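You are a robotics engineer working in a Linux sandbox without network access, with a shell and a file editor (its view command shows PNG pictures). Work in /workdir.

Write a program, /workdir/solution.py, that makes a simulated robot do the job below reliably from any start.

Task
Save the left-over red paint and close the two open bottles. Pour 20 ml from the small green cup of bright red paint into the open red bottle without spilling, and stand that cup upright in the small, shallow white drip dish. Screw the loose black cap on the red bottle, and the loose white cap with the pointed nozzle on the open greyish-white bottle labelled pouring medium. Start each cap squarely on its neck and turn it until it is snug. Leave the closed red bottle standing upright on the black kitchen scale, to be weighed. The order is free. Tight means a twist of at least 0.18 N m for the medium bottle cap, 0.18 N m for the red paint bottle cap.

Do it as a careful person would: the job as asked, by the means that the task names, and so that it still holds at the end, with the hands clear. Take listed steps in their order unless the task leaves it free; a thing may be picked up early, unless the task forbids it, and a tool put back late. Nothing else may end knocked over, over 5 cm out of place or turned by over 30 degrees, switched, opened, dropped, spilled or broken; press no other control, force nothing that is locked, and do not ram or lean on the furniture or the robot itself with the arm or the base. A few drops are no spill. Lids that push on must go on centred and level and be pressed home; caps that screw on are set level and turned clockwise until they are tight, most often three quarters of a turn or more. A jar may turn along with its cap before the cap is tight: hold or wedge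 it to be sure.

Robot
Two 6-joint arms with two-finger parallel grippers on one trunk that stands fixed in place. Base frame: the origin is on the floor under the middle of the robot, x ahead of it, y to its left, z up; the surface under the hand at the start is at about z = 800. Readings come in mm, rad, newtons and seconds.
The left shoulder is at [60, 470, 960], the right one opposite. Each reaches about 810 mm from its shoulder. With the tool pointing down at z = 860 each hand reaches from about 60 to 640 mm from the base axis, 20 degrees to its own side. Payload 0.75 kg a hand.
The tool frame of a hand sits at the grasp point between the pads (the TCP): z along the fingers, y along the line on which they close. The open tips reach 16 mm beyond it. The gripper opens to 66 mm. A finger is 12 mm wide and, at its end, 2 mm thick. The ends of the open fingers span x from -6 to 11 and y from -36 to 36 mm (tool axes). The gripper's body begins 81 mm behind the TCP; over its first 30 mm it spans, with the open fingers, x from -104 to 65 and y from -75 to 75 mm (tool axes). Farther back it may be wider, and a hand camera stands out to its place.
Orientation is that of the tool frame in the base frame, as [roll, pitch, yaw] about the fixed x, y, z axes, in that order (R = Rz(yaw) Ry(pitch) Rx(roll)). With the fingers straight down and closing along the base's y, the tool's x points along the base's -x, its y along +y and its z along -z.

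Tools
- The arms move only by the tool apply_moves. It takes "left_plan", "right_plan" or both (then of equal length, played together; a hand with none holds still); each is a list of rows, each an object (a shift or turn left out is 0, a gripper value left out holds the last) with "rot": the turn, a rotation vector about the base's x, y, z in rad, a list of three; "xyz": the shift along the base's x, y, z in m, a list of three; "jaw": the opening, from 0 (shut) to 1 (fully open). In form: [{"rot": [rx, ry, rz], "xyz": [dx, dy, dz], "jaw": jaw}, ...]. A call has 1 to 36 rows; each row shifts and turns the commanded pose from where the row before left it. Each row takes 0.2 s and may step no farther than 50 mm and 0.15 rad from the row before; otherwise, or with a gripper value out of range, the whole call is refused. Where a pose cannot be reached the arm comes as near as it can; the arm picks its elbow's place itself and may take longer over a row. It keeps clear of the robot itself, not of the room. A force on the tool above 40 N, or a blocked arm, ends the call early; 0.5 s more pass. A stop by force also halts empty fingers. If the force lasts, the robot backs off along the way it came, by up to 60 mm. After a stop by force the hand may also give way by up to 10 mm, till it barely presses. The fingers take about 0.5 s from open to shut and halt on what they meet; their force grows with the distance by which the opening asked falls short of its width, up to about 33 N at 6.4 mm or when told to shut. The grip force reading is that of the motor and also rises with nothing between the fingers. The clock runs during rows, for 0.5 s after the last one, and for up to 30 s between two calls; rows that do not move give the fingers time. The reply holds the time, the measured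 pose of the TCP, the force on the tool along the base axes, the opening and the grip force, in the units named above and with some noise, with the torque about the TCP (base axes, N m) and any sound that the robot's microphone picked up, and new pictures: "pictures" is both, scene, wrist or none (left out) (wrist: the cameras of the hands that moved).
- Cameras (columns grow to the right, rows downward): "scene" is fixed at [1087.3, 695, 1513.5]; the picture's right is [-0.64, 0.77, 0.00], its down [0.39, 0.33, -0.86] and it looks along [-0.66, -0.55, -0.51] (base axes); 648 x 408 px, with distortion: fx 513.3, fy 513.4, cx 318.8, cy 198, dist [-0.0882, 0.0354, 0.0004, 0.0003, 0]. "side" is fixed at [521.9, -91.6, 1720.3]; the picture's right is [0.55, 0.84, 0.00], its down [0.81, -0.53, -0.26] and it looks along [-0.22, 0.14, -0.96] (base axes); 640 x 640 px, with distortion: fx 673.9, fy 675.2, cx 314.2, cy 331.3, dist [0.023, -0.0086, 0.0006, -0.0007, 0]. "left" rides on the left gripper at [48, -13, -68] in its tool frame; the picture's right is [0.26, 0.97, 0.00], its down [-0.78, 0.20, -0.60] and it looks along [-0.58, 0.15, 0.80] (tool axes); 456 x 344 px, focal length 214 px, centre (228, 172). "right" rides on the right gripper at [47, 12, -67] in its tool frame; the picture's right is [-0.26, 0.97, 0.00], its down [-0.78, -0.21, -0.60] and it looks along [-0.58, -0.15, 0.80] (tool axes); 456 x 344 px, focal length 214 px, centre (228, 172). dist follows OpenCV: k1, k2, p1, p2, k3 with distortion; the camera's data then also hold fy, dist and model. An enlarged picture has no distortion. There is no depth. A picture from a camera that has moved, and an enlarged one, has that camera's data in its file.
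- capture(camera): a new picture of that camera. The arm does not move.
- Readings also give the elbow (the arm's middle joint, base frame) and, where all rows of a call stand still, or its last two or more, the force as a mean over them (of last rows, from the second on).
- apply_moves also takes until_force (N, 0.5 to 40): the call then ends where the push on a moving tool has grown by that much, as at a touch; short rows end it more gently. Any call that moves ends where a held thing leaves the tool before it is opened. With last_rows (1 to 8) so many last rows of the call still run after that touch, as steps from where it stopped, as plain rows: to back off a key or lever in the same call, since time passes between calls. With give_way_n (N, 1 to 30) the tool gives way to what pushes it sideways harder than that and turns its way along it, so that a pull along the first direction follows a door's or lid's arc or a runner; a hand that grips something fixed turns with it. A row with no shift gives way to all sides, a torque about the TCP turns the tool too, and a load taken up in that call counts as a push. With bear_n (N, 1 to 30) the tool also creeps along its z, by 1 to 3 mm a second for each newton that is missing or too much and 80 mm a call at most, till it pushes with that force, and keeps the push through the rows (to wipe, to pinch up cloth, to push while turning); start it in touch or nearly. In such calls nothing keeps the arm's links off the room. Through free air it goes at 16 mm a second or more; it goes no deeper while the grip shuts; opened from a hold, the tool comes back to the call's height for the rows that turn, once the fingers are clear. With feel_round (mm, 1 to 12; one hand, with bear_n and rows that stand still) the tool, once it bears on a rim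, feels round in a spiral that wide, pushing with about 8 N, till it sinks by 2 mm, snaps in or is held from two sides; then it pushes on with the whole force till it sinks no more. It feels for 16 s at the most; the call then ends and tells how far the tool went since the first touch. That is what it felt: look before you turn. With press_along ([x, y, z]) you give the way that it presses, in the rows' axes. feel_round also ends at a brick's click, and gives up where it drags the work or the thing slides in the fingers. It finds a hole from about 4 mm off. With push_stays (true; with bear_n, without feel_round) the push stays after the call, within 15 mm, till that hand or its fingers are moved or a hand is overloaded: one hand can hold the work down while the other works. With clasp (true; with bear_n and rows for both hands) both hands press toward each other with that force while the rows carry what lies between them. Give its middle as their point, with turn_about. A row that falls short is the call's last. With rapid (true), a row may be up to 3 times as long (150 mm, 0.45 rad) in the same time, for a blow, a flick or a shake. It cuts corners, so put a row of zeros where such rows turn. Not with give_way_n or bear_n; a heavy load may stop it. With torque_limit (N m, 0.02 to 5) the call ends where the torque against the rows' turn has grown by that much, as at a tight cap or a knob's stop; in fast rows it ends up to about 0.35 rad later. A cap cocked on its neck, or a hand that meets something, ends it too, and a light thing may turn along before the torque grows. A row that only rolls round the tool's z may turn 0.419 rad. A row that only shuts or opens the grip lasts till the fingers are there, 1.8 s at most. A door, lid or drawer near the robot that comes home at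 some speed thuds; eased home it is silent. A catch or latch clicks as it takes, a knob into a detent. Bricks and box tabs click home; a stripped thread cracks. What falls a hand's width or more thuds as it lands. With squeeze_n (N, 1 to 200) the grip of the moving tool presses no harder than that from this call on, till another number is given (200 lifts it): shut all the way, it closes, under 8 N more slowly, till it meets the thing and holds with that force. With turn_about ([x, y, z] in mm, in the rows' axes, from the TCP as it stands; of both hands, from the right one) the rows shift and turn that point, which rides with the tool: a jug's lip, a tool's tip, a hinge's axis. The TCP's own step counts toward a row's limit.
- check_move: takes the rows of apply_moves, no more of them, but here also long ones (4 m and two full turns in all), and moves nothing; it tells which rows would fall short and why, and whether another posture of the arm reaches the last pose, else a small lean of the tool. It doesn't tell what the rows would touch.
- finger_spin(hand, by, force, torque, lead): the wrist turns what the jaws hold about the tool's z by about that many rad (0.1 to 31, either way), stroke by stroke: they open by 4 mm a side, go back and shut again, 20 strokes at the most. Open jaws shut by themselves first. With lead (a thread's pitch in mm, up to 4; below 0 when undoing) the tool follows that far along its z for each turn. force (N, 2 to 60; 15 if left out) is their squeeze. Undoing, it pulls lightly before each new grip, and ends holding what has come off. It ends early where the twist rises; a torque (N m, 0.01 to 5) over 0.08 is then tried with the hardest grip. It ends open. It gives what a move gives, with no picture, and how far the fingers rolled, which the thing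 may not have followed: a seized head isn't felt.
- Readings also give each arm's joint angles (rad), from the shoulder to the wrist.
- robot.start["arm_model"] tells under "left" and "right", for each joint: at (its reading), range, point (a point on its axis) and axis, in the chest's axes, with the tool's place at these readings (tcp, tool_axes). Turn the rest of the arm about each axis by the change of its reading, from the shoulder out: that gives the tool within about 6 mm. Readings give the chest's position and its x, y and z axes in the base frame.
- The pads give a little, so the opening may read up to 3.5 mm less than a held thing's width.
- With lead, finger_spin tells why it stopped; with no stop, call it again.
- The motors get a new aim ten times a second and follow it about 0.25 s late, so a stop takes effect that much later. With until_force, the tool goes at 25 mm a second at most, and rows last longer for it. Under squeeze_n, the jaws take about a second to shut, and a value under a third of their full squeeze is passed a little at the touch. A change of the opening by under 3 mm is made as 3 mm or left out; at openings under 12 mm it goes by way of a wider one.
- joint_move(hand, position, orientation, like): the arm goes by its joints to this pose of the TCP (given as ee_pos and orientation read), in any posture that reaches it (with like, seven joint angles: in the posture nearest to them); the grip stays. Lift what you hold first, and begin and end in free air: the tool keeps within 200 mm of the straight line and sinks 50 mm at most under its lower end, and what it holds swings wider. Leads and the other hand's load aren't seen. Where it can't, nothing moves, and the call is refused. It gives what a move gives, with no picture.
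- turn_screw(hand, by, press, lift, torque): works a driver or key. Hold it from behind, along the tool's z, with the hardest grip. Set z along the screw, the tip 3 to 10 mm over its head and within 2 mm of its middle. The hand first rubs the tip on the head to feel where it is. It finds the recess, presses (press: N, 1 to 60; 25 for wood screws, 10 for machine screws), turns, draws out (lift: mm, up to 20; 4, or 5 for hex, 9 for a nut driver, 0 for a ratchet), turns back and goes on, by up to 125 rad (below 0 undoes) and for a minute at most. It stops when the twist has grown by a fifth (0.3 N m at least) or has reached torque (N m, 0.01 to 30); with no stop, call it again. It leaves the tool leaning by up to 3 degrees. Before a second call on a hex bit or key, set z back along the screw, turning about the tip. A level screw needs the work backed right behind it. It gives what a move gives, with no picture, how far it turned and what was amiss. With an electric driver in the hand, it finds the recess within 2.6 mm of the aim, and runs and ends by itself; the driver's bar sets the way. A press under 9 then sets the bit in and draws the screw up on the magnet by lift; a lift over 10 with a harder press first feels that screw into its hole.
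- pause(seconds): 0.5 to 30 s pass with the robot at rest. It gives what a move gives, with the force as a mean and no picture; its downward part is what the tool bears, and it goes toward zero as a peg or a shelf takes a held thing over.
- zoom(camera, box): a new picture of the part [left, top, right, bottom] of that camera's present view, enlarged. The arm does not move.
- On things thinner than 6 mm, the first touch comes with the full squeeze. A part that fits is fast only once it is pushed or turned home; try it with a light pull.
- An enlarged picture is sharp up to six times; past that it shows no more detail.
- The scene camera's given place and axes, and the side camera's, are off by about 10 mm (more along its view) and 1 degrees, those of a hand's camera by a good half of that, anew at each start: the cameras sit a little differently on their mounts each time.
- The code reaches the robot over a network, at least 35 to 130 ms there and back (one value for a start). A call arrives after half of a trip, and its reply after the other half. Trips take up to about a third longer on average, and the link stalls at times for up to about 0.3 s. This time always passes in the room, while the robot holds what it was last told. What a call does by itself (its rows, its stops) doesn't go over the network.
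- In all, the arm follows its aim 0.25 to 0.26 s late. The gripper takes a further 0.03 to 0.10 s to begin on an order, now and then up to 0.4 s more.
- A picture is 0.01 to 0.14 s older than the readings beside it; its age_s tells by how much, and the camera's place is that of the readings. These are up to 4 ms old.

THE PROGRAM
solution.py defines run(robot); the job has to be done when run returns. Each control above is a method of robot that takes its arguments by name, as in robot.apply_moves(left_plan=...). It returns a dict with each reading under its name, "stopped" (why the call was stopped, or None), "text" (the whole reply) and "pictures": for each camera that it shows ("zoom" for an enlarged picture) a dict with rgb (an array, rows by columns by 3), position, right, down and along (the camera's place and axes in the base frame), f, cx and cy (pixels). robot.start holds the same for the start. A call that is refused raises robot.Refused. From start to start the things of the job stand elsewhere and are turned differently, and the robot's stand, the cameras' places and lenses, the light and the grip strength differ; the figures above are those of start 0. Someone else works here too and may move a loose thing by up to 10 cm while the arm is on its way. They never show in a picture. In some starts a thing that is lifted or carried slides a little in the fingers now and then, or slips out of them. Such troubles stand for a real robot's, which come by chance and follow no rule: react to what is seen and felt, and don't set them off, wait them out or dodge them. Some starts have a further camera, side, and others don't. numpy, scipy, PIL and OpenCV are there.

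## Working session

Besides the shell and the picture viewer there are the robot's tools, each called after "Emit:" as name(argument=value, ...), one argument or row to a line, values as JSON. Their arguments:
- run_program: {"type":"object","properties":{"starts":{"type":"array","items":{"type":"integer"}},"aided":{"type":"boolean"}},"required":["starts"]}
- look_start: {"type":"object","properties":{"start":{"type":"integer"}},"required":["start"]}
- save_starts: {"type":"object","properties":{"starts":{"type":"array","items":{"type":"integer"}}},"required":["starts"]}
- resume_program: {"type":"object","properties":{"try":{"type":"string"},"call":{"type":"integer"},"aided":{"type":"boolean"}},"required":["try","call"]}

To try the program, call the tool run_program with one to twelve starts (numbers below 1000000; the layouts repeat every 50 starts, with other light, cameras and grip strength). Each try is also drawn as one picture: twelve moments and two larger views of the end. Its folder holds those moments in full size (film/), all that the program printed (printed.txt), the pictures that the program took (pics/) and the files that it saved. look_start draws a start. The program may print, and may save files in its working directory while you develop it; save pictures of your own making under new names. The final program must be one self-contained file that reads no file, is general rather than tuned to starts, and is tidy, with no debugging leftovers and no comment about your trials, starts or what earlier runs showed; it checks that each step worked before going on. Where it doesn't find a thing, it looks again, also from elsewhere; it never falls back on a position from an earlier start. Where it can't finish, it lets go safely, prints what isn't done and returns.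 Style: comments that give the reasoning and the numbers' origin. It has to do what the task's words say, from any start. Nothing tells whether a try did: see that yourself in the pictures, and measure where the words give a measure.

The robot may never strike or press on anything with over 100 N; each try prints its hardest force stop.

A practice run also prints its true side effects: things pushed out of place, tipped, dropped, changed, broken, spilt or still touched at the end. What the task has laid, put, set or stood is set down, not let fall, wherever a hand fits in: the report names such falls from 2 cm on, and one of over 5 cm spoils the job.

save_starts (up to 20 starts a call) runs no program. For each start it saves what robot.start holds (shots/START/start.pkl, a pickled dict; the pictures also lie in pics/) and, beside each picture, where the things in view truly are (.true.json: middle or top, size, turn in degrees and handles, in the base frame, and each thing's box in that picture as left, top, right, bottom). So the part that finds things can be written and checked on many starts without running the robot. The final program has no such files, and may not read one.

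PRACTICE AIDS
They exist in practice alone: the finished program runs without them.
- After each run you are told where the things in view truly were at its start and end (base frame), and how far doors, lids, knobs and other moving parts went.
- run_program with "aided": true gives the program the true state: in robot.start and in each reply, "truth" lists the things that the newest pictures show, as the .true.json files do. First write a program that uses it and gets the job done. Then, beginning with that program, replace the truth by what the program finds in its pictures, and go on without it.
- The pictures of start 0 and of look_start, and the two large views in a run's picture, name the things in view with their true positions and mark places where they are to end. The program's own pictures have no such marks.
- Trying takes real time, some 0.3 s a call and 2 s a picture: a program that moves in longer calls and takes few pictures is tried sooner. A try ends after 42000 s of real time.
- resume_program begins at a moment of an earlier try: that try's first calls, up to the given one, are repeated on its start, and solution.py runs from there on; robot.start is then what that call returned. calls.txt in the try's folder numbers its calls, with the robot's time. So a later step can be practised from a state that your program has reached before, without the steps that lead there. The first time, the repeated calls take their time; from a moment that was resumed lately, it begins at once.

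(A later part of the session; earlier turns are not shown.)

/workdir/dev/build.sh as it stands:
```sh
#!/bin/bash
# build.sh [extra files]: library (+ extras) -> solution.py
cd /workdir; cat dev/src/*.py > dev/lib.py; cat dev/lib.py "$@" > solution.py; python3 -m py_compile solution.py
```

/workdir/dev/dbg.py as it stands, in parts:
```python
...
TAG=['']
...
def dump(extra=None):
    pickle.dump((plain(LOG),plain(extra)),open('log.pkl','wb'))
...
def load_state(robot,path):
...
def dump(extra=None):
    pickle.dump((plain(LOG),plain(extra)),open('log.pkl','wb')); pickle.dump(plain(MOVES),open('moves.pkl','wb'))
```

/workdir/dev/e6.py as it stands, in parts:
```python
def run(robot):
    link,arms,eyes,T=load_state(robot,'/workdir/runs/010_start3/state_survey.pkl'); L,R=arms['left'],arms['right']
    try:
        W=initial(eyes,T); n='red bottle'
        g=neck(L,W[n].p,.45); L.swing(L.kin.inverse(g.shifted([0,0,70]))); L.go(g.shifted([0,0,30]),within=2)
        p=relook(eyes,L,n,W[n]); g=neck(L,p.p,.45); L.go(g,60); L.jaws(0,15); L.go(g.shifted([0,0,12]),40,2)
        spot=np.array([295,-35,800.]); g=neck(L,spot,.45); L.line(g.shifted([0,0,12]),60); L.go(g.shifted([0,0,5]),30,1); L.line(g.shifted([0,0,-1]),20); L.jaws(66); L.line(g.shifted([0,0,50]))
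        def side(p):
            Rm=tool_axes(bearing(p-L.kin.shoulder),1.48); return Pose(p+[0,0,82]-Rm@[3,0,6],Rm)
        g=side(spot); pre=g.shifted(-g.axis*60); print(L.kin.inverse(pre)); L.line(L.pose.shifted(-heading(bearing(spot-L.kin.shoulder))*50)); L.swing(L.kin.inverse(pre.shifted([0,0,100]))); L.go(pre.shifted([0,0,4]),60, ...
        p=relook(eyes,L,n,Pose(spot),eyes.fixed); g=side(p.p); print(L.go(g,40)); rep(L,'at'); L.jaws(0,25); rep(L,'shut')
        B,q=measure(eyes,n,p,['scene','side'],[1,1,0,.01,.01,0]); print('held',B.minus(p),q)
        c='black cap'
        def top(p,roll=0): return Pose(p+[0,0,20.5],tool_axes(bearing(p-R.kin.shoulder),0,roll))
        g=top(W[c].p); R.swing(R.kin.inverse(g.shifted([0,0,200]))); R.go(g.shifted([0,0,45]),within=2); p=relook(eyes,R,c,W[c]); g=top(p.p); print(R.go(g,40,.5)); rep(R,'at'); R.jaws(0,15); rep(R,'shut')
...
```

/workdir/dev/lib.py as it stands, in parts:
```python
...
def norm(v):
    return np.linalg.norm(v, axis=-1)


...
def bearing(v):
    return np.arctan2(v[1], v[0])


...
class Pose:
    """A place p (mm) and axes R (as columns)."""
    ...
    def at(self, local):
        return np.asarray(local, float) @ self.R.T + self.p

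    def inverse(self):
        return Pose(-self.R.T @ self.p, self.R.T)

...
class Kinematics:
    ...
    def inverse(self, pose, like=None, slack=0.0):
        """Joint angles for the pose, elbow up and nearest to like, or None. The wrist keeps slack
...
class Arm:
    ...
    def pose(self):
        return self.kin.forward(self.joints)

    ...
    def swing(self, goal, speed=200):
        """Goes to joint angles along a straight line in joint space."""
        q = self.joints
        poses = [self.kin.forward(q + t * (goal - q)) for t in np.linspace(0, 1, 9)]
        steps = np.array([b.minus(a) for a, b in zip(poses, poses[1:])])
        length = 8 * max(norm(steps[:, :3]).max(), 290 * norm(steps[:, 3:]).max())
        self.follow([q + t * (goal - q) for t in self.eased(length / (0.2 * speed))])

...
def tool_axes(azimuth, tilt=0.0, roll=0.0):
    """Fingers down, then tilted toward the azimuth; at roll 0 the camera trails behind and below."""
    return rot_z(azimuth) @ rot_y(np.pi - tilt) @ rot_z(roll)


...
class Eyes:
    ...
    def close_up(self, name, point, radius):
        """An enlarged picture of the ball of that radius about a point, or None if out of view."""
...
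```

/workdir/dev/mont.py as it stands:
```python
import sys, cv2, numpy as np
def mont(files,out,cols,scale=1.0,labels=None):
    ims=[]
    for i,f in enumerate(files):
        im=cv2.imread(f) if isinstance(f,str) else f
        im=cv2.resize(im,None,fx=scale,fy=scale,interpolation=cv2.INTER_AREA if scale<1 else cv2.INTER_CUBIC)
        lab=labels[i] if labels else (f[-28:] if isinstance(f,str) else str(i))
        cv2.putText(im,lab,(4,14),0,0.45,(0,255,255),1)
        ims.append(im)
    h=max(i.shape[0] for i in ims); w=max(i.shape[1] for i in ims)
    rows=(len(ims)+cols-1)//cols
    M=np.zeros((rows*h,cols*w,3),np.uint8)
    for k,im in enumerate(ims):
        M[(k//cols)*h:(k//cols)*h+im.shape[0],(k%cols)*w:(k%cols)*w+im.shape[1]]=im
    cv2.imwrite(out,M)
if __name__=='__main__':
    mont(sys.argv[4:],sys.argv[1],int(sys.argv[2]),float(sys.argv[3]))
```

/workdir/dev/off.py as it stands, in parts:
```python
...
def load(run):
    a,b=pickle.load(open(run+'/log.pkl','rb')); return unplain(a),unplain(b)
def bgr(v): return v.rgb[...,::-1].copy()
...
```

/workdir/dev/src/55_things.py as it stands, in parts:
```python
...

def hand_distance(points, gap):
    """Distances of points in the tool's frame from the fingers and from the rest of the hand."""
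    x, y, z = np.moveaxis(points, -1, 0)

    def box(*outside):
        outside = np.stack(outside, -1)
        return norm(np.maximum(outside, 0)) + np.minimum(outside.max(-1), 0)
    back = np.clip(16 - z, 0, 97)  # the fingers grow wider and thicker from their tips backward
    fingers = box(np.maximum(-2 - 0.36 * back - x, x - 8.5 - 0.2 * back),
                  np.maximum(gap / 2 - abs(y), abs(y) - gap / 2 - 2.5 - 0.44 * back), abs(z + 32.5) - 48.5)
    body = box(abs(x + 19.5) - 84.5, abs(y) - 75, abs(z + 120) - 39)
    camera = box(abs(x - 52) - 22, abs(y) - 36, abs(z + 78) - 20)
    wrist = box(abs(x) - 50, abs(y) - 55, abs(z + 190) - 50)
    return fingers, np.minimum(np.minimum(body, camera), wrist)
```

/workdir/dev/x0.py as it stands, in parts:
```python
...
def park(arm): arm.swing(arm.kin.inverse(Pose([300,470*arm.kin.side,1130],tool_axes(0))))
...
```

Emit:
resume_program(
  try="runs/010_start3",
  call=25,
)

```text
start 3: the program crashed; ended at 138 s after 57 calls; force stops 1, the hardest at 40 N; side effects: bottle red is still touched; picture: runs/018_start3/film.png
truly, at the start (base frame, mm): red paint cup middle [317.0, 128.0, 827.0], turned 21.0 degrees; red paint bottle middle [376.0, -22.0, 874.0], turned 168.0 degrees; shallow drip dish middle [458.0, 130.0, 806.0], turned -11.0 degrees; pouring medium bottle middle [497.0, -123.0, 880.0], turned 178.0 degrees; kitchen scale pan top [398.0, 300.0, 818.0], turned -90.0 degrees; red paint bottle cap middle [360.0, -90.0, 808.0], turned -90.0 degrees; medium bottle cap middle [370.0, -200.0, 823.0], turned -90.0 degrees; kitchen scale tare button middle [294.0, 245.0, 819.0], slid to -0.0 (shut 0.0, open 2.0); kitchen scale middle [380.0, 300.0, 809.0], turned -90.0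 degrees
truly, at the end (base frame, mm): red paint cup middle [317.0, 128.0, 827.0], turned 21.0 degrees; red paint bottle middle [294.0, -37.0, 875.0], turned 161.0 degrees; shallow drip dish middle [458.0, 130.0, 806.0], turned -11.0 degrees; pouring medium bottle middle [497.0, -123.0, 880.0], turned 178.0 degrees; kitchen scale pan top [398.0, 300.0, 818.0], turned -90.0 degrees; red paint bottle cap middle [360.0, -90.0, 808.0], turned -90.0 degrees; medium bottle cap middle [370.0, -200.0, 823.0], turned -90.0 degrees; airbrush middle [610.0, -91.0, 806.0], turned 82.0 degrees; kitchen scale tare button middle [294.0, 245.0, 819.0], slid to -0.0 (shut 0.0, open 2.0); airbrush trigger middle [643.0, -84.0, 807.0], slid to -0.0 (shut 0.0, open 4.0); kitchen scale middle [380.0, 300.0, 809.0], turned -90.0 degrees; painting spatula middle [724.0, -325.0, 807.0], turned -9.0 degrees
truly, parts that move: kitchen scale tare button slides from 0 (shut) to 2 (open) mm: -0 at the start, -0 to -0 on the way, -0 at the end; turntable turns from 0 (shut) to 360 (open) degrees: -0 at the start, -0 to -0 on the way, -0 at the end; airbrush trigger slides from 0 (shut) to 4 (open) mm: -0 at the start, -0 to -0 on the way, -0 at the end
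cup [-4.41 -2.57  0.    0.    0.    0.  ] 0.49
dish [-3.33 -1.23  0.    0.    0.    0.  ] 0.47
red bottle [-2.65 -1.33  0.    0.    0.    0.  ] 0.47
medium bottle [-2.04 -1.74  0.    0.    0.    0.  ] 0.32
black cap [-2.5  -1.17  0.    0.    0.    0.  ] 0.52
white cap [-1.81 -1.36  0.    0.    0.    0.  ] 0.44
relook red bottle [ 0.03 -0.26  0.    0.    0.    0.  ] 0.6
[ 1.14  0.51  2.31  0.   -1.16 -0.  ]
pre t 119.8 p [267.47  24.42 896.14] gap 66.0 ff 0.0 F [-4.2, 8.2, 8.2] T [0.05, -0.01, 0.05] q [ 1.14  0.49  2.32  0.01 -1.16 -0.  ]
relook red bottle [ 1.01 -2.96  0.    0.    0.    0.  ] 0.4
0.5363117799329093
at t 127.0 p [293.79 -32.66 885.04] gap 66.0 ff 0.0 F [5.5, -9.3, -8.9] T [0.37, 0.13, -0.11] q [ 1.13  0.62  2.06 -0.   -1.03  0.  ]
shut t 128.6 p [293.69 -32.52 885.41] gap 50.4 ff 21.7 F [4.5, -7.9, -5.1] T [-0.38, -0.12, -0.11] q [ 1.14  0.62  2.07 -0.   -1.03 -0.  ]
held [-1.89 -0.96  0.    0.01 -0.02  0.  ] 0.37933286061266047
Traceback (most recent call last):
  File "solution.py", line 955, in run
    g=top(W[c].p); R.swing(R.kin.inverse(g.shifted([0,0,200]))); R.go(g.shifted([0,0,45]),within=2); p=relook(eyes,R,c,W[c]); g=top(p.p); print(R.go(g,40,.5)); rep(R,'at'); R.jaws(0,15); rep(R,'shut')
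                                                                 ~~~~^^^^^^^^^^^^^^^^^^^^^^^^^^^^^^
  File "solution.py", line 523, in go
    return self.settle(goal, within, point)
           ~~~~~~~~~~~^^^^^^^^^^^^^^^^^^^^^
  File "solution.py", line 519, in settle
    self.follow([q + best[1]], rest=2)
    ~~~~~~~~~~~^^^^^^^^^^^^^^^^^^^^^^^
  File "solution.py", line 460, in follow
    raise Trouble(f"the {self.name} arm was stopped: {stopped}")
<run_path>.Trouble: the right arm was stopped: stopped in row 2 (right hand): the force on the tool passed its limit at 40 N (the readings are from after the stop); the commanded pose is now the measured one
```

```bash
cd /workdir; cat > dev/e7.py <<'E'
def run(robot):
    link,arms,eyes,T=load_state(robot,'/workdir/runs/010_start3/state_survey.pkl'); L,R=arms['left'],arms['right']
    try:
        for a,p in ((R,[520,-60,1100]),(L,[500,0,1100])):
            p=np.array(p,float)
            for roll in (0,np.pi/2,2.9):
                a.swing(a.kin.inverse(Pose(p,tool_axes(bearing(p-a.kin.shoulder),1.57,roll))))
                TAG[0]='hand'; v=eyes.close_up('side',a.pose.at([0,0,-100]),150)
            park(a)
    finally: dump()
E
dev/build.sh dev/dbg.py dev/x0.py dev/e7.py
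cat > dev/t.py <<'E'
from off import *
V,X=load(sorted(glob.glob('runs/*'))[-1]); ims=[]
for k,v in enumerate(V[:4]):
    h='right' if k<3 else 'left'; P=Pose(*v.hands[h][:2]); ax=P.R[:,0] if k%3==1 else P.R[:,1]
    H=v.K@v.pose.R.T@np.transpose([ax*.5,P.axis*.5,P.p-ax*120-P.axis*270-v.pose.p])
    im=cv2.warpPerspective(bgr(v),H,(480,600),flags=cv2.INTER_CUBIC|cv2.WARP_INVERSE_MAP); im=(255*np.clip(im/160.,0,1)**.6).astype(np.uint8)
    for g in range(0,480,40): im[::8,g]=(0,255,255) if g!=240 else (0,0,255)
    for g in range(20,600,40): im[g,::8]=(0,255,255) if g!=540 else (0,0,255)
    ims.append(im); print(P.inverse().at(v.pose.p))
mont(ims,'dev/m1.png',4,.9)
E
```

```text
(no output)
```

Emit:
resume_program(
  try="runs/010_start3",
  call=25,
)

```text
start 3: the program ran to its end; ended at 101 s after 14 calls; force stops 0; side effects: none; picture: runs/019_start3/film.png
truly, at the start (base frame, mm): red paint cup middle [317.0, 128.0, 827.0], turned 21.0 degrees; red paint bottle middle [376.0, -22.0, 874.0], turned 168.0 degrees; shallow drip dish middle [458.0, 130.0, 806.0], turned -11.0 degrees; pouring medium bottle middle [497.0, -123.0, 880.0], turned 178.0 degrees; kitchen scale pan top [398.0, 300.0, 818.0], turned -90.0 degrees; red paint bottle cap middle [360.0, -90.0, 808.0], turned -90.0 degrees; medium bottle cap middle [370.0, -200.0, 823.0], turned -90.0 degrees; kitchen scale tare button middle [294.0, 245.0, 819.0], slid to -0.0 (shut 0.0, open 2.0); kitchen scale middle [380.0, 300.0, 809.0], turned -90.0 degrees
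truly, at the end (base frame, mm): red paint cup middle [317.0, 128.0, 827.0], turned 21.0 degrees; red paint bottle middle [376.0, -22.0, 874.0], turned 168.0 degrees; shallow drip dish middle [458.0, 130.0, 806.0], turned -11.0 degrees; pouring medium bottle middle [497.0, -123.0, 880.0], turned 178.0 degrees; kitchen scale pan top [398.0, 300.0, 818.0], turned -90.0 degrees; airbrush middle [610.0, -91.0, 806.0], turned 82.0 degrees; airbrush trigger middle [643.0, -84.0, 807.0], slid to -0.0 (shut 0.0, open 4.0); navy paint cup middle [682.0, 263.0, 827.0], turned -90.0 degrees; small empty cup middle [300.0, -610.0, 827.0], turned -90.0 degrees; red paint bottle cap middle [360.0, -90.0, 808.0], turned -90.0 degrees; wet painting middle [818.0, 21.0, 826.0], turned -96.0 degrees; kitchen scale middle [380.0, 300.0, 809.0], turned -90.0 degrees; salmon paint cup middle [647.0, 350.0, 827.0], turned -90.0 degrees; rose paint cup middle [761.0, 276.0, 827.0], turned -90.0 degrees; kitchen scale tare button middle [294.0, 245.0, 819.0], slid to -0.0 (shut 0.0, open 2.0); medium bottle cap middle [370.0, -200.0, 823.0], turned -90.0 degrees
truly, parts that move: kitchen scale tare button slides from 0 (shut) to 2 (open) mm: -0 at the start, -0 to -0 on the way, -0 at the end; turntable turns from 0 (shut) to 360 (open) degrees: -0 at the start, -0 to -0 on the way, -0 at the end; airbrush trigger slides from 0 (shut) to 4 (open) mm: -0 at the start, -0 to -0 on the way, -0 at the end
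```

```bash
cd /workdir; python3 dev/t.py
```

```text
[-984.62   73.06  -88.62]
[ 72.66 981.12 -68.11]
[966.23 166.18 -62.67]
[-988.5   -73.67  -41.84]
```

View /workdir/dev/m1.png

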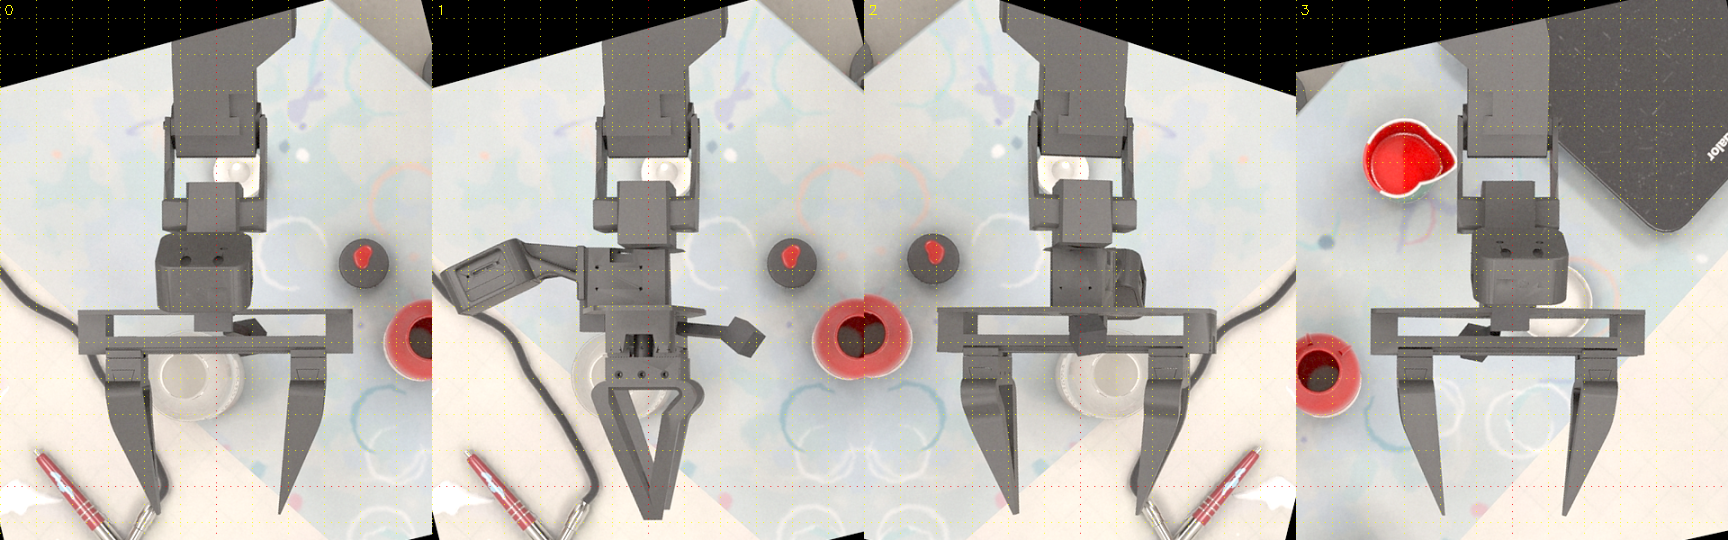

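```bash
cd /workdir; python3 - <<'E'
p='dev/src/55_things.py'; s=open(p).read()
s=s[:s.index('def hand_distance')]+'''# The hand behind its fingers, as boxes (low and high corner, tool frame) measured on pictures of it:
# the fingers' rail, the camera, the motor with the block on its stalk, and the wrist.
HAND_BOXES = np.array([[(-21, -76, -99), (21, 76, -73)], [(15, -28, -96), (66, 28, -69)],
                       [(-116, -26, -139), (20, 26, -96)], [(-30, -30, -230), (30, 30, -133)]], float)


def hand_distance(points, gap):
    """Distances of points in the tool's frame from the fingers and from the rest of the hand."""
    def box(outside):
        return norm(np.maximum(outside, 0)) + np.minimum(outside.max(-1), 0)
    x, y, z = np.moveaxis(points, -1, 0)
    back = np.clip(16 - z, 0, 68)  # the fingers grow wider and thicker from their tips backward
    fingers = box(np.stack([np.maximum(-3 - 0.36 * back - x, x - 8.5 - 0.28 * back),
                            np.maximum(gap / 2 - abs(y), abs(y) - gap / 2 - 2.5 - 0.4 * back),
                            abs(z + 29) - 45], -1))
    return fingers, np.min([box(np.maximum(low - points, points - high)) for low, high in HAND_BOXES], 0)


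'''
open(p,'w').write(s)
E
sed -i 's/spot=np.array(\[295,-35,800.\])/spot=np.array([285,10,800.])/' dev/e6.py; dev/build.sh dev/dbg.py dev/x0.py dev/e6.py
```

```text
(no output)
```

Emit:
resume_program(
  try="runs/010_start3",
  call=25,
)

```text
start 3: the program ran to its end; ended at 194 s after 107 calls; force stops 0; side effects: bottle red is still touched; bottle red/cap is still touched; picture: runs/020_start3/film.png
truly, at the start (base frame, mm): red paint cup middle [317.0, 128.0, 827.0], turned 21.0 degrees; red paint bottle middle [376.0, -22.0, 874.0], turned 168.0 degrees; shallow drip dish middle [458.0, 130.0, 806.0], turned -11.0 degrees; pouring medium bottle middle [497.0, -123.0, 880.0], turned 178.0 degrees; kitchen scale pan top [398.0, 300.0, 818.0], turned -90.0 degrees; red paint bottle cap middle [360.0, -90.0, 808.0], turned -90.0 degrees; medium bottle cap middle [370.0, -200.0, 823.0], turned -90.0 degrees; kitchen scale tare button middle [294.0, 245.0, 819.0], slid to -0.0 (shut 0.0, open 2.0); kitchen scale middle [380.0, 300.0, 809.0], turned -90.0 degrees
truly, at the end (base frame, mm): red paint cup middle [317.0, 128.0, 827.0], turned 21.0 degrees; red paint bottle middle [281.0, 10.0, 875.0], turned 161.0 degrees; shallow drip dish middle [458.0, 130.0, 806.0], turned -11.0 degrees; pouring medium bottle middle [497.0, -123.0, 880.0], turned 178.0 degrees; kitchen scale pan top [398.0, 300.0, 818.0], turned -90.0 degrees; red paint bottle cap middle [279.0, 10.0, 945.0], turned 127.0 degrees; medium bottle cap middle [370.0, -200.0, 823.0], turned -90.0 degrees; kitchen scale tare button middle [294.0, 245.0, 819.0], slid to -0.0 (shut 0.0, open 2.0); kitchen scale middle [380.0, 300.0, 809.0], turned -90.0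 degrees; airbrush middle [610.0, -91.0, 806.0], turned 82.0 degrees; airbrush trigger middle [643.0, -84.0, 807.0], slid to -0.0 (shut 0.0, open 4.0)
truly, parts that move: kitchen scale tare button slides from 0 (shut) to 2 (open) mm: -0 at the start, -0 to -0 on the way, -0 at the end; turntable turns from 0 (shut) to 360 (open) degrees: -0 at the start, -0 to -0 on the way, -0 at the end; airbrush trigger slides from 0 (shut) to 4 (open) mm: -0 at the start, -0 to -0 on the way, -0 at the end
.]
in hand [ 0.77 -0.7   0.24  0.   -0.03  0.  ] 0.5176874094974258 [ 0.21 -0.09 20.12] [-0.03  0.01  1.  ] [ 0.   -0.01 -1.  ]
bottle [0.34 0.34 0.01 0.   0.   0.  ] 0.3116053778131203
1.7641501175991638
over t 172.9 p [278.59   8.71 973.34] gap 35.0 ff 12.8 F [-2.8, -6.9, -8.0] T [0.41, -0.14, 0.01] q [ 1.14  0.64  0.91 -0.    1.59 -2.85]
state over at call 109
down 969.5880789026289 [ -3.46  -2.47 149.62] [3.2, 8.5, 6.1]
down 967.5880789026289 [ -3.32  -1.79 148.89] [-8.9, -17.8, -3.7]
down 965.5880789026289 [ -3.04  -1.44 148.63] [7.6, 17.7, 17.5]
state seated at call 115
turn -2.46 [ -2.54  -1.99 143.14] [-2.8, -6.0, 0.0] [0.42, -0.11, 0.0] None []
turn -2.05 [ -2.91  -2.29 141.69] [-0.6, -2.2, 0.2] [0.21, -0.02, 0.01] None []
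turn -1.65 [ -2.93  -2.49 141.09] [1.6, 3.3, 3.8] [0.0, 0.08, -0.02] None []
turn -1.25 [ -3.29  -2.46 140.52] [-2.4, -4.9, -1.6] [0.18, 0.03, 0.03] None []
turn -0.85 [ -3.19  -2.55 140.45] [-7.3, -16.7, -3.3] [0.33, -0.04, -0.01] None []
turn -0.45 [ -3.18  -2.84 139.35] [-5.3, -10.4, -2.1] [0.5, 0.04, 0.06] None []
turn -0.05 [ -3.7   -3.07 139.15] [-1.2, -3.9, 1.5] [0.25, 0.48, 0.07] None []
turn 0.35 [ -3.8   -3.14 139.23] [-8.4, -18.4, -6.9] [0.75, 0.11, 0.06] None []
turn 0.75 [ -4.12  -3.   139.01] [2.3, 5.8, 6.1] [-0.07, 0.46, 0.05] None []
turn 1.15 [ -4.04  -2.92 138.87] [-10.3, -20.0, -5.8] [0.77, -0.23, 0.07] None []
turn 1.56 [ -4.28  -2.97 138.39] [-6.6, -12.9, -3.5] [0.5, -0.16, 0.06] None []
turn 1.95 [ -4.3   -3.15 138.1 ] [-1.3, -1.0, 2.3] [0.15, 0.24, 0.04] None []
turn 2.36 [ -4.77  -3.67 138.04] [0.2, 1.7, 3.8] [-0.19, 0.33, 0.09] None []
turn 2.76 [ -5.08  -3.87 137.74] [-7.5, -19.1, -4.6] [0.46, 0.35, 0.08] None []
time_s: 193.7
left_ee_pos: [253.3, 1.3, 883.0]
left_orientation: [2.443, 1.482, 1.215]
left_wrist_force: [-0.7, -0.7, 2.2]
left_wrist_torque: [0.05, -0.22, -0.04]
left_finger_gap: 50.6
left_finger_force: 22.1
left_joint angles: [1.148, 0.569, 0.0, 2.246, -0.086, -1.176, -0.031]
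left_elbow: [147.0, 277.0, 1181.1]
right_ee_pos: [278.1, 8.8, 958.1]
right_orientation: [3.14, 0.038, 1.52]
right_wrist_force: [-7.5, -19.1, -4.6]
right_wrist_torque: [0.46, 0.35, 0.08]
right_finger_gap: 35.0
right_finger_force: 13.7
right_joint angles: [1.148, 0.672, 0.0, 0.901, -0.014, 1.604, 2.77]
right_elbow: [155.1, -257.1, 1157.9]
right joints allow a turn about the tool's z of: [0.175, -5.76]
chest position: [0.1, 0.2, 959.9]
chest axes: [[1.0, 0.0, 0.0], [0.0, 1.0, 0.0], [0.0, 0.0, 1.0]]
state turned at call 132
```

```bash
cd /workdir; ls dev dev/src runs; wc -l dev/src/*; cat dev/src/00_head.py dev/src/10_geom.py dev/src/20_table.py
```

```text
dev:
an1.py
an2.py
base0.py
build.sh
dbg.py
e1.py
e2.py
e3.py
e4.py
e5.py
e6.py
e7.py
fing.py
layouts.py
lib.py
loc0.py
loc1.py
m1.png
m2.png
mont.py
off.py
pourshow.py
show.py
src
survey.py
t.py
t2.py
x0.py

dev/src:
00_head.py
10_geom.py
20_table.py
30_arm.py
40_link.py
50_shape.py
55_things.py

runs:
005_start21
006_start21
007_start21
008_start21
008_start3
009_start3
009_start9
010_start3
011_start3
012_start3
013_start3
014_start3
015_start3
016_start3
017_start3
018_start3
019_start3
020_start3
   14 dev/src/00_head.py
  123 dev/src/10_geom.py
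  131 dev/src/20_table.py
  261 dev/src/30_arm.py
  126 dev/src/40_link.py
  114 dev/src/50_shape.py
   46 dev/src/55_things.py
  815 total
import cv2
import numpy as np
from scipy.ndimage import maximum_filter1d
from scipy.optimize import least_squares
from scipy.spatial.transform import Rotation

TABLE_Z = 800.0
UP = np.array([0.0, 0.0, 1.0])


class Trouble(Exception):
    """A step did not work; the text says how that showed."""


# ---------------------------------------------------------------- geometry

def turn(rotvec):
    return cv2.Rodrigues(np.asarray(rotvec, float))[0]


def rotvec(matrix):
    return Rotation.from_matrix(matrix).as_rotvec()


def rot_y(a):
    c, s = np.cos(a), np.sin(a)
    return np.array([[c, 0, s], [0, 1, 0], [-s, 0, c]])


def rot_z(a):
    c, s = np.cos(a), np.sin(a)
    return np.array([[c, -s, 0], [s, c, 0], [0, 0, 1]])


def norm(v):
    return np.linalg.norm(v, axis=-1)


def unit(v):
    return v / norm(v)[..., None]


def wrap(a):
    return (a + np.pi) % (2 * np.pi) - np.pi


def bearing(v):
    return np.arctan2(v[1], v[0])


def heading(a):
    return np.array([np.cos(a), np.sin(a), 0.0])


def jacobian(f, x, step=1e-5):
    """f(x) and its derivatives, which lie along the last axis."""
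    y = f(x)
    return y, np.stack([(f(x + d) - y) / step for d in np.eye(len(x)) * step], -1)


class Pose:
    """A place p (mm) and axes R (as columns)."""

    def __init__(self, p, R=np.eye(3)):
        self.p, self.R = np.array(p, float), np.array(R, float)

    def __mul__(self, other):
        return Pose(self.at(other.p), self.R @ other.R)

    def at(self, local):
        return np.asarray(local, float) @ self.R.T + self.p

    def inverse(self):
        return Pose(-self.R.T @ self.p, self.R.T)

    def shifted(self, d):
        return Pose(self.p + d, self.R)

    def plus(self, x):
        """Shifted by x[:3] and turned about its own place by x[3:]."""
        return Pose(self.p + x[:3], turn(x[3:]) @ self.R)

    def minus(self, other):
        return np.r_[self.p - other.p, rotvec(self.R @ other.R.T)]

    def turned_about(self, point, rotation):
        return Pose(point + rotation @ (self.p - point), rotation @ self.R)

    @property
    def axis(self):
        return self.R[:, 2]


class View:
    """A picture, freed of distortion, and the pose of its camera."""

    def __init__(self, picture):
        u, _, vt = np.linalg.svd(np.transpose([picture[k] for k in ("right", "down", "along")]))
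        self.pose = Pose(picture["position"], u @ vt)
        # The given centre counts from the picture's corner, arrays from the first pixel's middle.
        self.f, self.centre = picture["f"], np.array([picture["cx"], picture["cy"]]) - 0.5
        self.K = np.array([[self.f, 0, self.centre[0]], [0, self.f, self.centre[1]], [0, 0, 1]])
        self.rgb = np.ascontiguousarray(picture["rgb"])
        if picture.get("dist") is not None:
            lens = self.K.copy()
            lens[1, 1] = picture.get("fy", self.f)
            self.rgb = cv2.undistort(self.rgb, lens, np.array(picture["dist"], float), None, self.K)
        self.size = np.array(self.rgb.shape[1::-1])

    def pixels(self, points):
        d = (np.asarray(points, float) - self.pose.p) @ self.pose.R
        return d[..., :2] / np.maximum(d[..., 2:], 1e-3) * self.f + self.centre

    def rays(self, pixels):
        flat = (np.asarray(pixels, float) - self.centre) / self.f
        return np.concatenate([flat, np.ones_like(flat[..., :1])], -1) @ self.pose.R.T

    def on_level(self, pixels, z):
        rays = self.rays(pixels)
        return self.pose.p + rays * (z - self.pose.p[2]) / rays[..., 2:]

    def inside(self, pixels, margin=2):
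        return ((pixels >= margin) & (pixels <= self.size - 1 - margin)).all(-1)

    def level_to_pixels(self, corner, step):
        """Homography from a level grid (columns along y, rows along x) to the picture."""
        return self.K @ self.pose.R.T @ np.transpose([[0, step, 0], [step, 0, 0], corner - self.pose.p])


def sample(image, pixels):
    """Bilinear values of an image at an array of pixels of any shape."""
    flat = pixels.reshape(-1, 2).astype(np.float32)
    rows = np.resize(flat, (len(flat) // 1024 + 1, 1024, 2))
    values = cv2.remap(image, rows, None, cv2.INTER_LINEAR, borderMode=cv2.BORDER_REPLICATE)
    return values.reshape((-1,) + image.shape[2:])[:len(flat)].reshape(pixels.shape[:-1] + image.shape[2:])


# ---------------------------------------------------------------- the table top as a map

class TableMap:
    """The paint marks on the table, seen from above. Any picture that shows some of them can be
    matched to it, which gives that camera's true pose to about half a millimetre."""

    CORNER = np.array([150.0, -620.0, TABLE_Z])  # the map covers all that the hands can reach
    SIZE = np.array([720, 1240])

    def __init__(self, views):
        self.source = views[0].pose
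        self.layers = {step: (np.zeros((*self.SIZE // step, 3), np.float32),
                              np.zeros(self.SIZE // step, np.float32)) for step in (1, 2)}
        for view in views:
            self.add(view)

    def add(self, view):
        """Fills what the map still lacks from a picture whose pose is right."""
        for step, (marks, known) in self.layers.items():
            new, valid = self.flatten(view, step)
            gap = valid > known
            marks[gap], known[gap] = new[gap], 1

    def flatten(self, view, step):
        """The picture laid on the table, as local contrast in brightness and two hues; logarithms
        make that the same for any exposure, colour cast and soft shadow."""
        rgb = view.rgb.astype(np.float32)
        grey = rgb.mean(2)
        rays = view.rays(np.stack(np.meshgrid(*map(np.arange, view.size)), -1))
        steep = -rays[..., 2] / norm(rays)
        grain = (view.pose.p[2] - TABLE_Z) / view.f / np.maximum(steep, 0.01) ** 2  # mm a pixel
        # The table is pale: dark or strongly coloured pixels are the robot and the things on it.
        good = (grey > 0.45 * np.percentile(grey, 85)) & (rgb.min(2) > 0.5 * rgb.max(2))
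        good = cv2.erode((good & (steep > 0.35) & (grain < 5)).astype(np.uint8), np.ones((5, 5)), borderValue=0)
        warp = view.level_to_pixels(self.CORNER, step)
        size, flags = tuple(self.SIZE[::-1] // step), cv2.INTER_LINEAR | cv2.WARP_INVERSE_MAP
        valid = cv2.warpPerspective(good * 255, warp, size, flags=flags) > 250
        valid &= np.add.outer(warp[2, 1] * np.arange(size[1]), warp[2, 0] * np.arange(size[0])) + warp[2, 2] > 0
        marks = np.zeros((*valid.shape, 3), np.float32)
        if valid.any():
            rgb = cv2.GaussianBlur(rgb, None, max(0.3, 0.5 * step / np.median(grain[good > 0])))
            x, y, w, h = cv2.boundingRect(valid.astype(np.uint8))
            part = np.s_[y:y + h, x:x + w]
            log = np.log(cv2.warpPerspective(rgb, warp, size, flags=flags)[part] + 8)
            ok = valid[part].astype(np.float32)
            tones = np.stack([0.7 * log.mean(2), log[..., 0] - log[..., 1], log[..., 2] - log[..., 1]], -1)

            def blurred(mm):
                weight = np.maximum(cv2.GaussianBlur(ok, None, mm / step), 1e-3)
                return cv2.GaussianBlur(tones * ok[..., None], None, mm / step) / weight[..., None]

            # The marks are 2 to 10 mm wide and differ by some 3 % from what lies around them.
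            marks[part] = np.tanh((blurred(1 + step / 2) - blurred(4 + 2 * step)) / 0.03) * ok[..., None]
        return marks, valid.astype(np.float32)

    def match(self, view, step, half, reach):
        """Patches of the picture, where they lie in the map, and how sharply each is fixed."""
        marks, valid = self.flatten(view, step)
        chart, known = self.layers[step]
        h, r = half // step, reach // step
        usable = (cv2.blur(valid, (2 * h + 1,) * 2) > 0.6) & (cv2.blur(known, (2 * h + 1,) * 2) > 0.3)
        seen, found, sharpness = [], [], []
        for i, j in np.argwhere(usable[h + r:-h - r:h, h + r:-h - r:h]) * h + h + r:
            score = cv2.matchTemplate(chart[i - h - r:i + h + r + 1, j - h - r:j + h + r + 1],
                                      marks[i - h:i + h + 1, j - h:j + h + 1], cv2.TM_CCORR_NORMED)
            a, b = np.unravel_index(score.argmax(), score.shape)
            if score[a, b] < 0.3 or min(a, b) == 0 or max(a, b) == 2 * r:
                continue
            w = score[a - 1:a + 2, b - 1:b + 2].astype(float)
            mixed = (w[0, 2] + w[2, 0] - w[0, 0] - w[2, 2]) / 4
            curve = np.array([[2 * w[1, 1] - w[0, 1] - w[2, 1], mixed], [mixed, 2 * w[1, 1] - w[1, 0] - w[1, 2]]])
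            values, vectors = np.linalg.eigh(curve)
            if values[0] <= 0:
                continue
            fraction = np.linalg.solve(curve, np.array([w[2, 1] - w[0, 1], w[1, 2] - w[1, 0]]) / 2)
            seen.append(self.CORNER + step * np.array([i, j, 0]))
            found.append(seen[-1] + step * np.r_[np.clip(fraction, -1, 1) + [a - r, b - r], 0])
            # A patch on a straight line is fixed across the line only; the peak's shape tells.
            sharpness.append((vectors * np.sqrt(60 * values / (1.02 - w[1, 1]))).T / step)
        return np.array(seen), np.array(found), np.array(sharpness)

    @staticmethod
    def slide(pose, points):
        """How points of the table move there, as a function of a change of their camera's pose."""
        rays = (points - pose.p) @ pose.R

        def moved(x):
            camera = pose.plus(x)
            turned = rays @ camera.R.T
            return (camera.p + turned * (TABLE_Z - camera.p[2]) / turned[:, 2:] - points)[:, :2]
        return jacobian(moved, np.zeros(6))[1]

    def locate(self, view, doubt):
        """Corrects view.pose, which may be off by about doubt (mm, rad). Returns the normal matrix
        of the fit and how it depends on the pose of the map's own camera, or None."""
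        guess, prior = view.pose, np.diag(1 / np.repeat(doubt, 3))
        stages = [(2, 24, 56), (2, 24, 14)] if doubt[0] > 4 else [(2, 24, 10)]
        for step, half, reach in stages + [(1, 18, 4)]:
            seen, found, sharpness = self.match(view, step, half, reach)
            if len(seen) < 15:
                view.pose = guess
                return None
            J, miss, off = self.slide(view.pose, seen), (found - seen)[:, :2], view.pose.minus(guess)
            x = self.consensus(J, miss, prior, off) if step == 2 else np.zeros(6)
            for _ in range(10):
                left = miss - J @ x
                if step == 1:
                    left = np.einsum("nij,nj->ni", sharpness, left)
                weight = sharpness / (1 + (norm(left) / 2) ** 2)[:, None, None]
                A = (weight @ J).reshape(-1, 6)
                b = np.einsum("nij,nj->ni", weight, miss).ravel()
                x = np.linalg.solve(A.T @ A + prior ** 2, A.T @ b - prior ** 2 @ off)
            view.pose = view.pose.plus(x)
        view.support = (norm(left) < 2).sum()
        if view.support < max(25, 0.3 * len(seen)):
            view.pose = guess
            return None
        return A.T @ A, A.T @ (weight @ self.slide(self.source, found)).reshape(-1, 6)

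    @staticmethod
    def consensus(J, miss, prior, off):
        """The change of pose that most matches agree on, tried from triples of them."""
        def solved(k):
            A = J[k].reshape(-1, 6)
            return np.linalg.solve(A.T @ A + prior ** 2, A.T @ miss[k].ravel() - prior ** 2 @ off)

        def votes(x):
            return np.exp(-norm(miss - J @ x) ** 2 / 18).sum() - 0.2 * norm(prior @ (off + x)) ** 2
        return max(map(solved, np.random.default_rng(0).integers(len(J), size=(300, 3))), key=votes)
```

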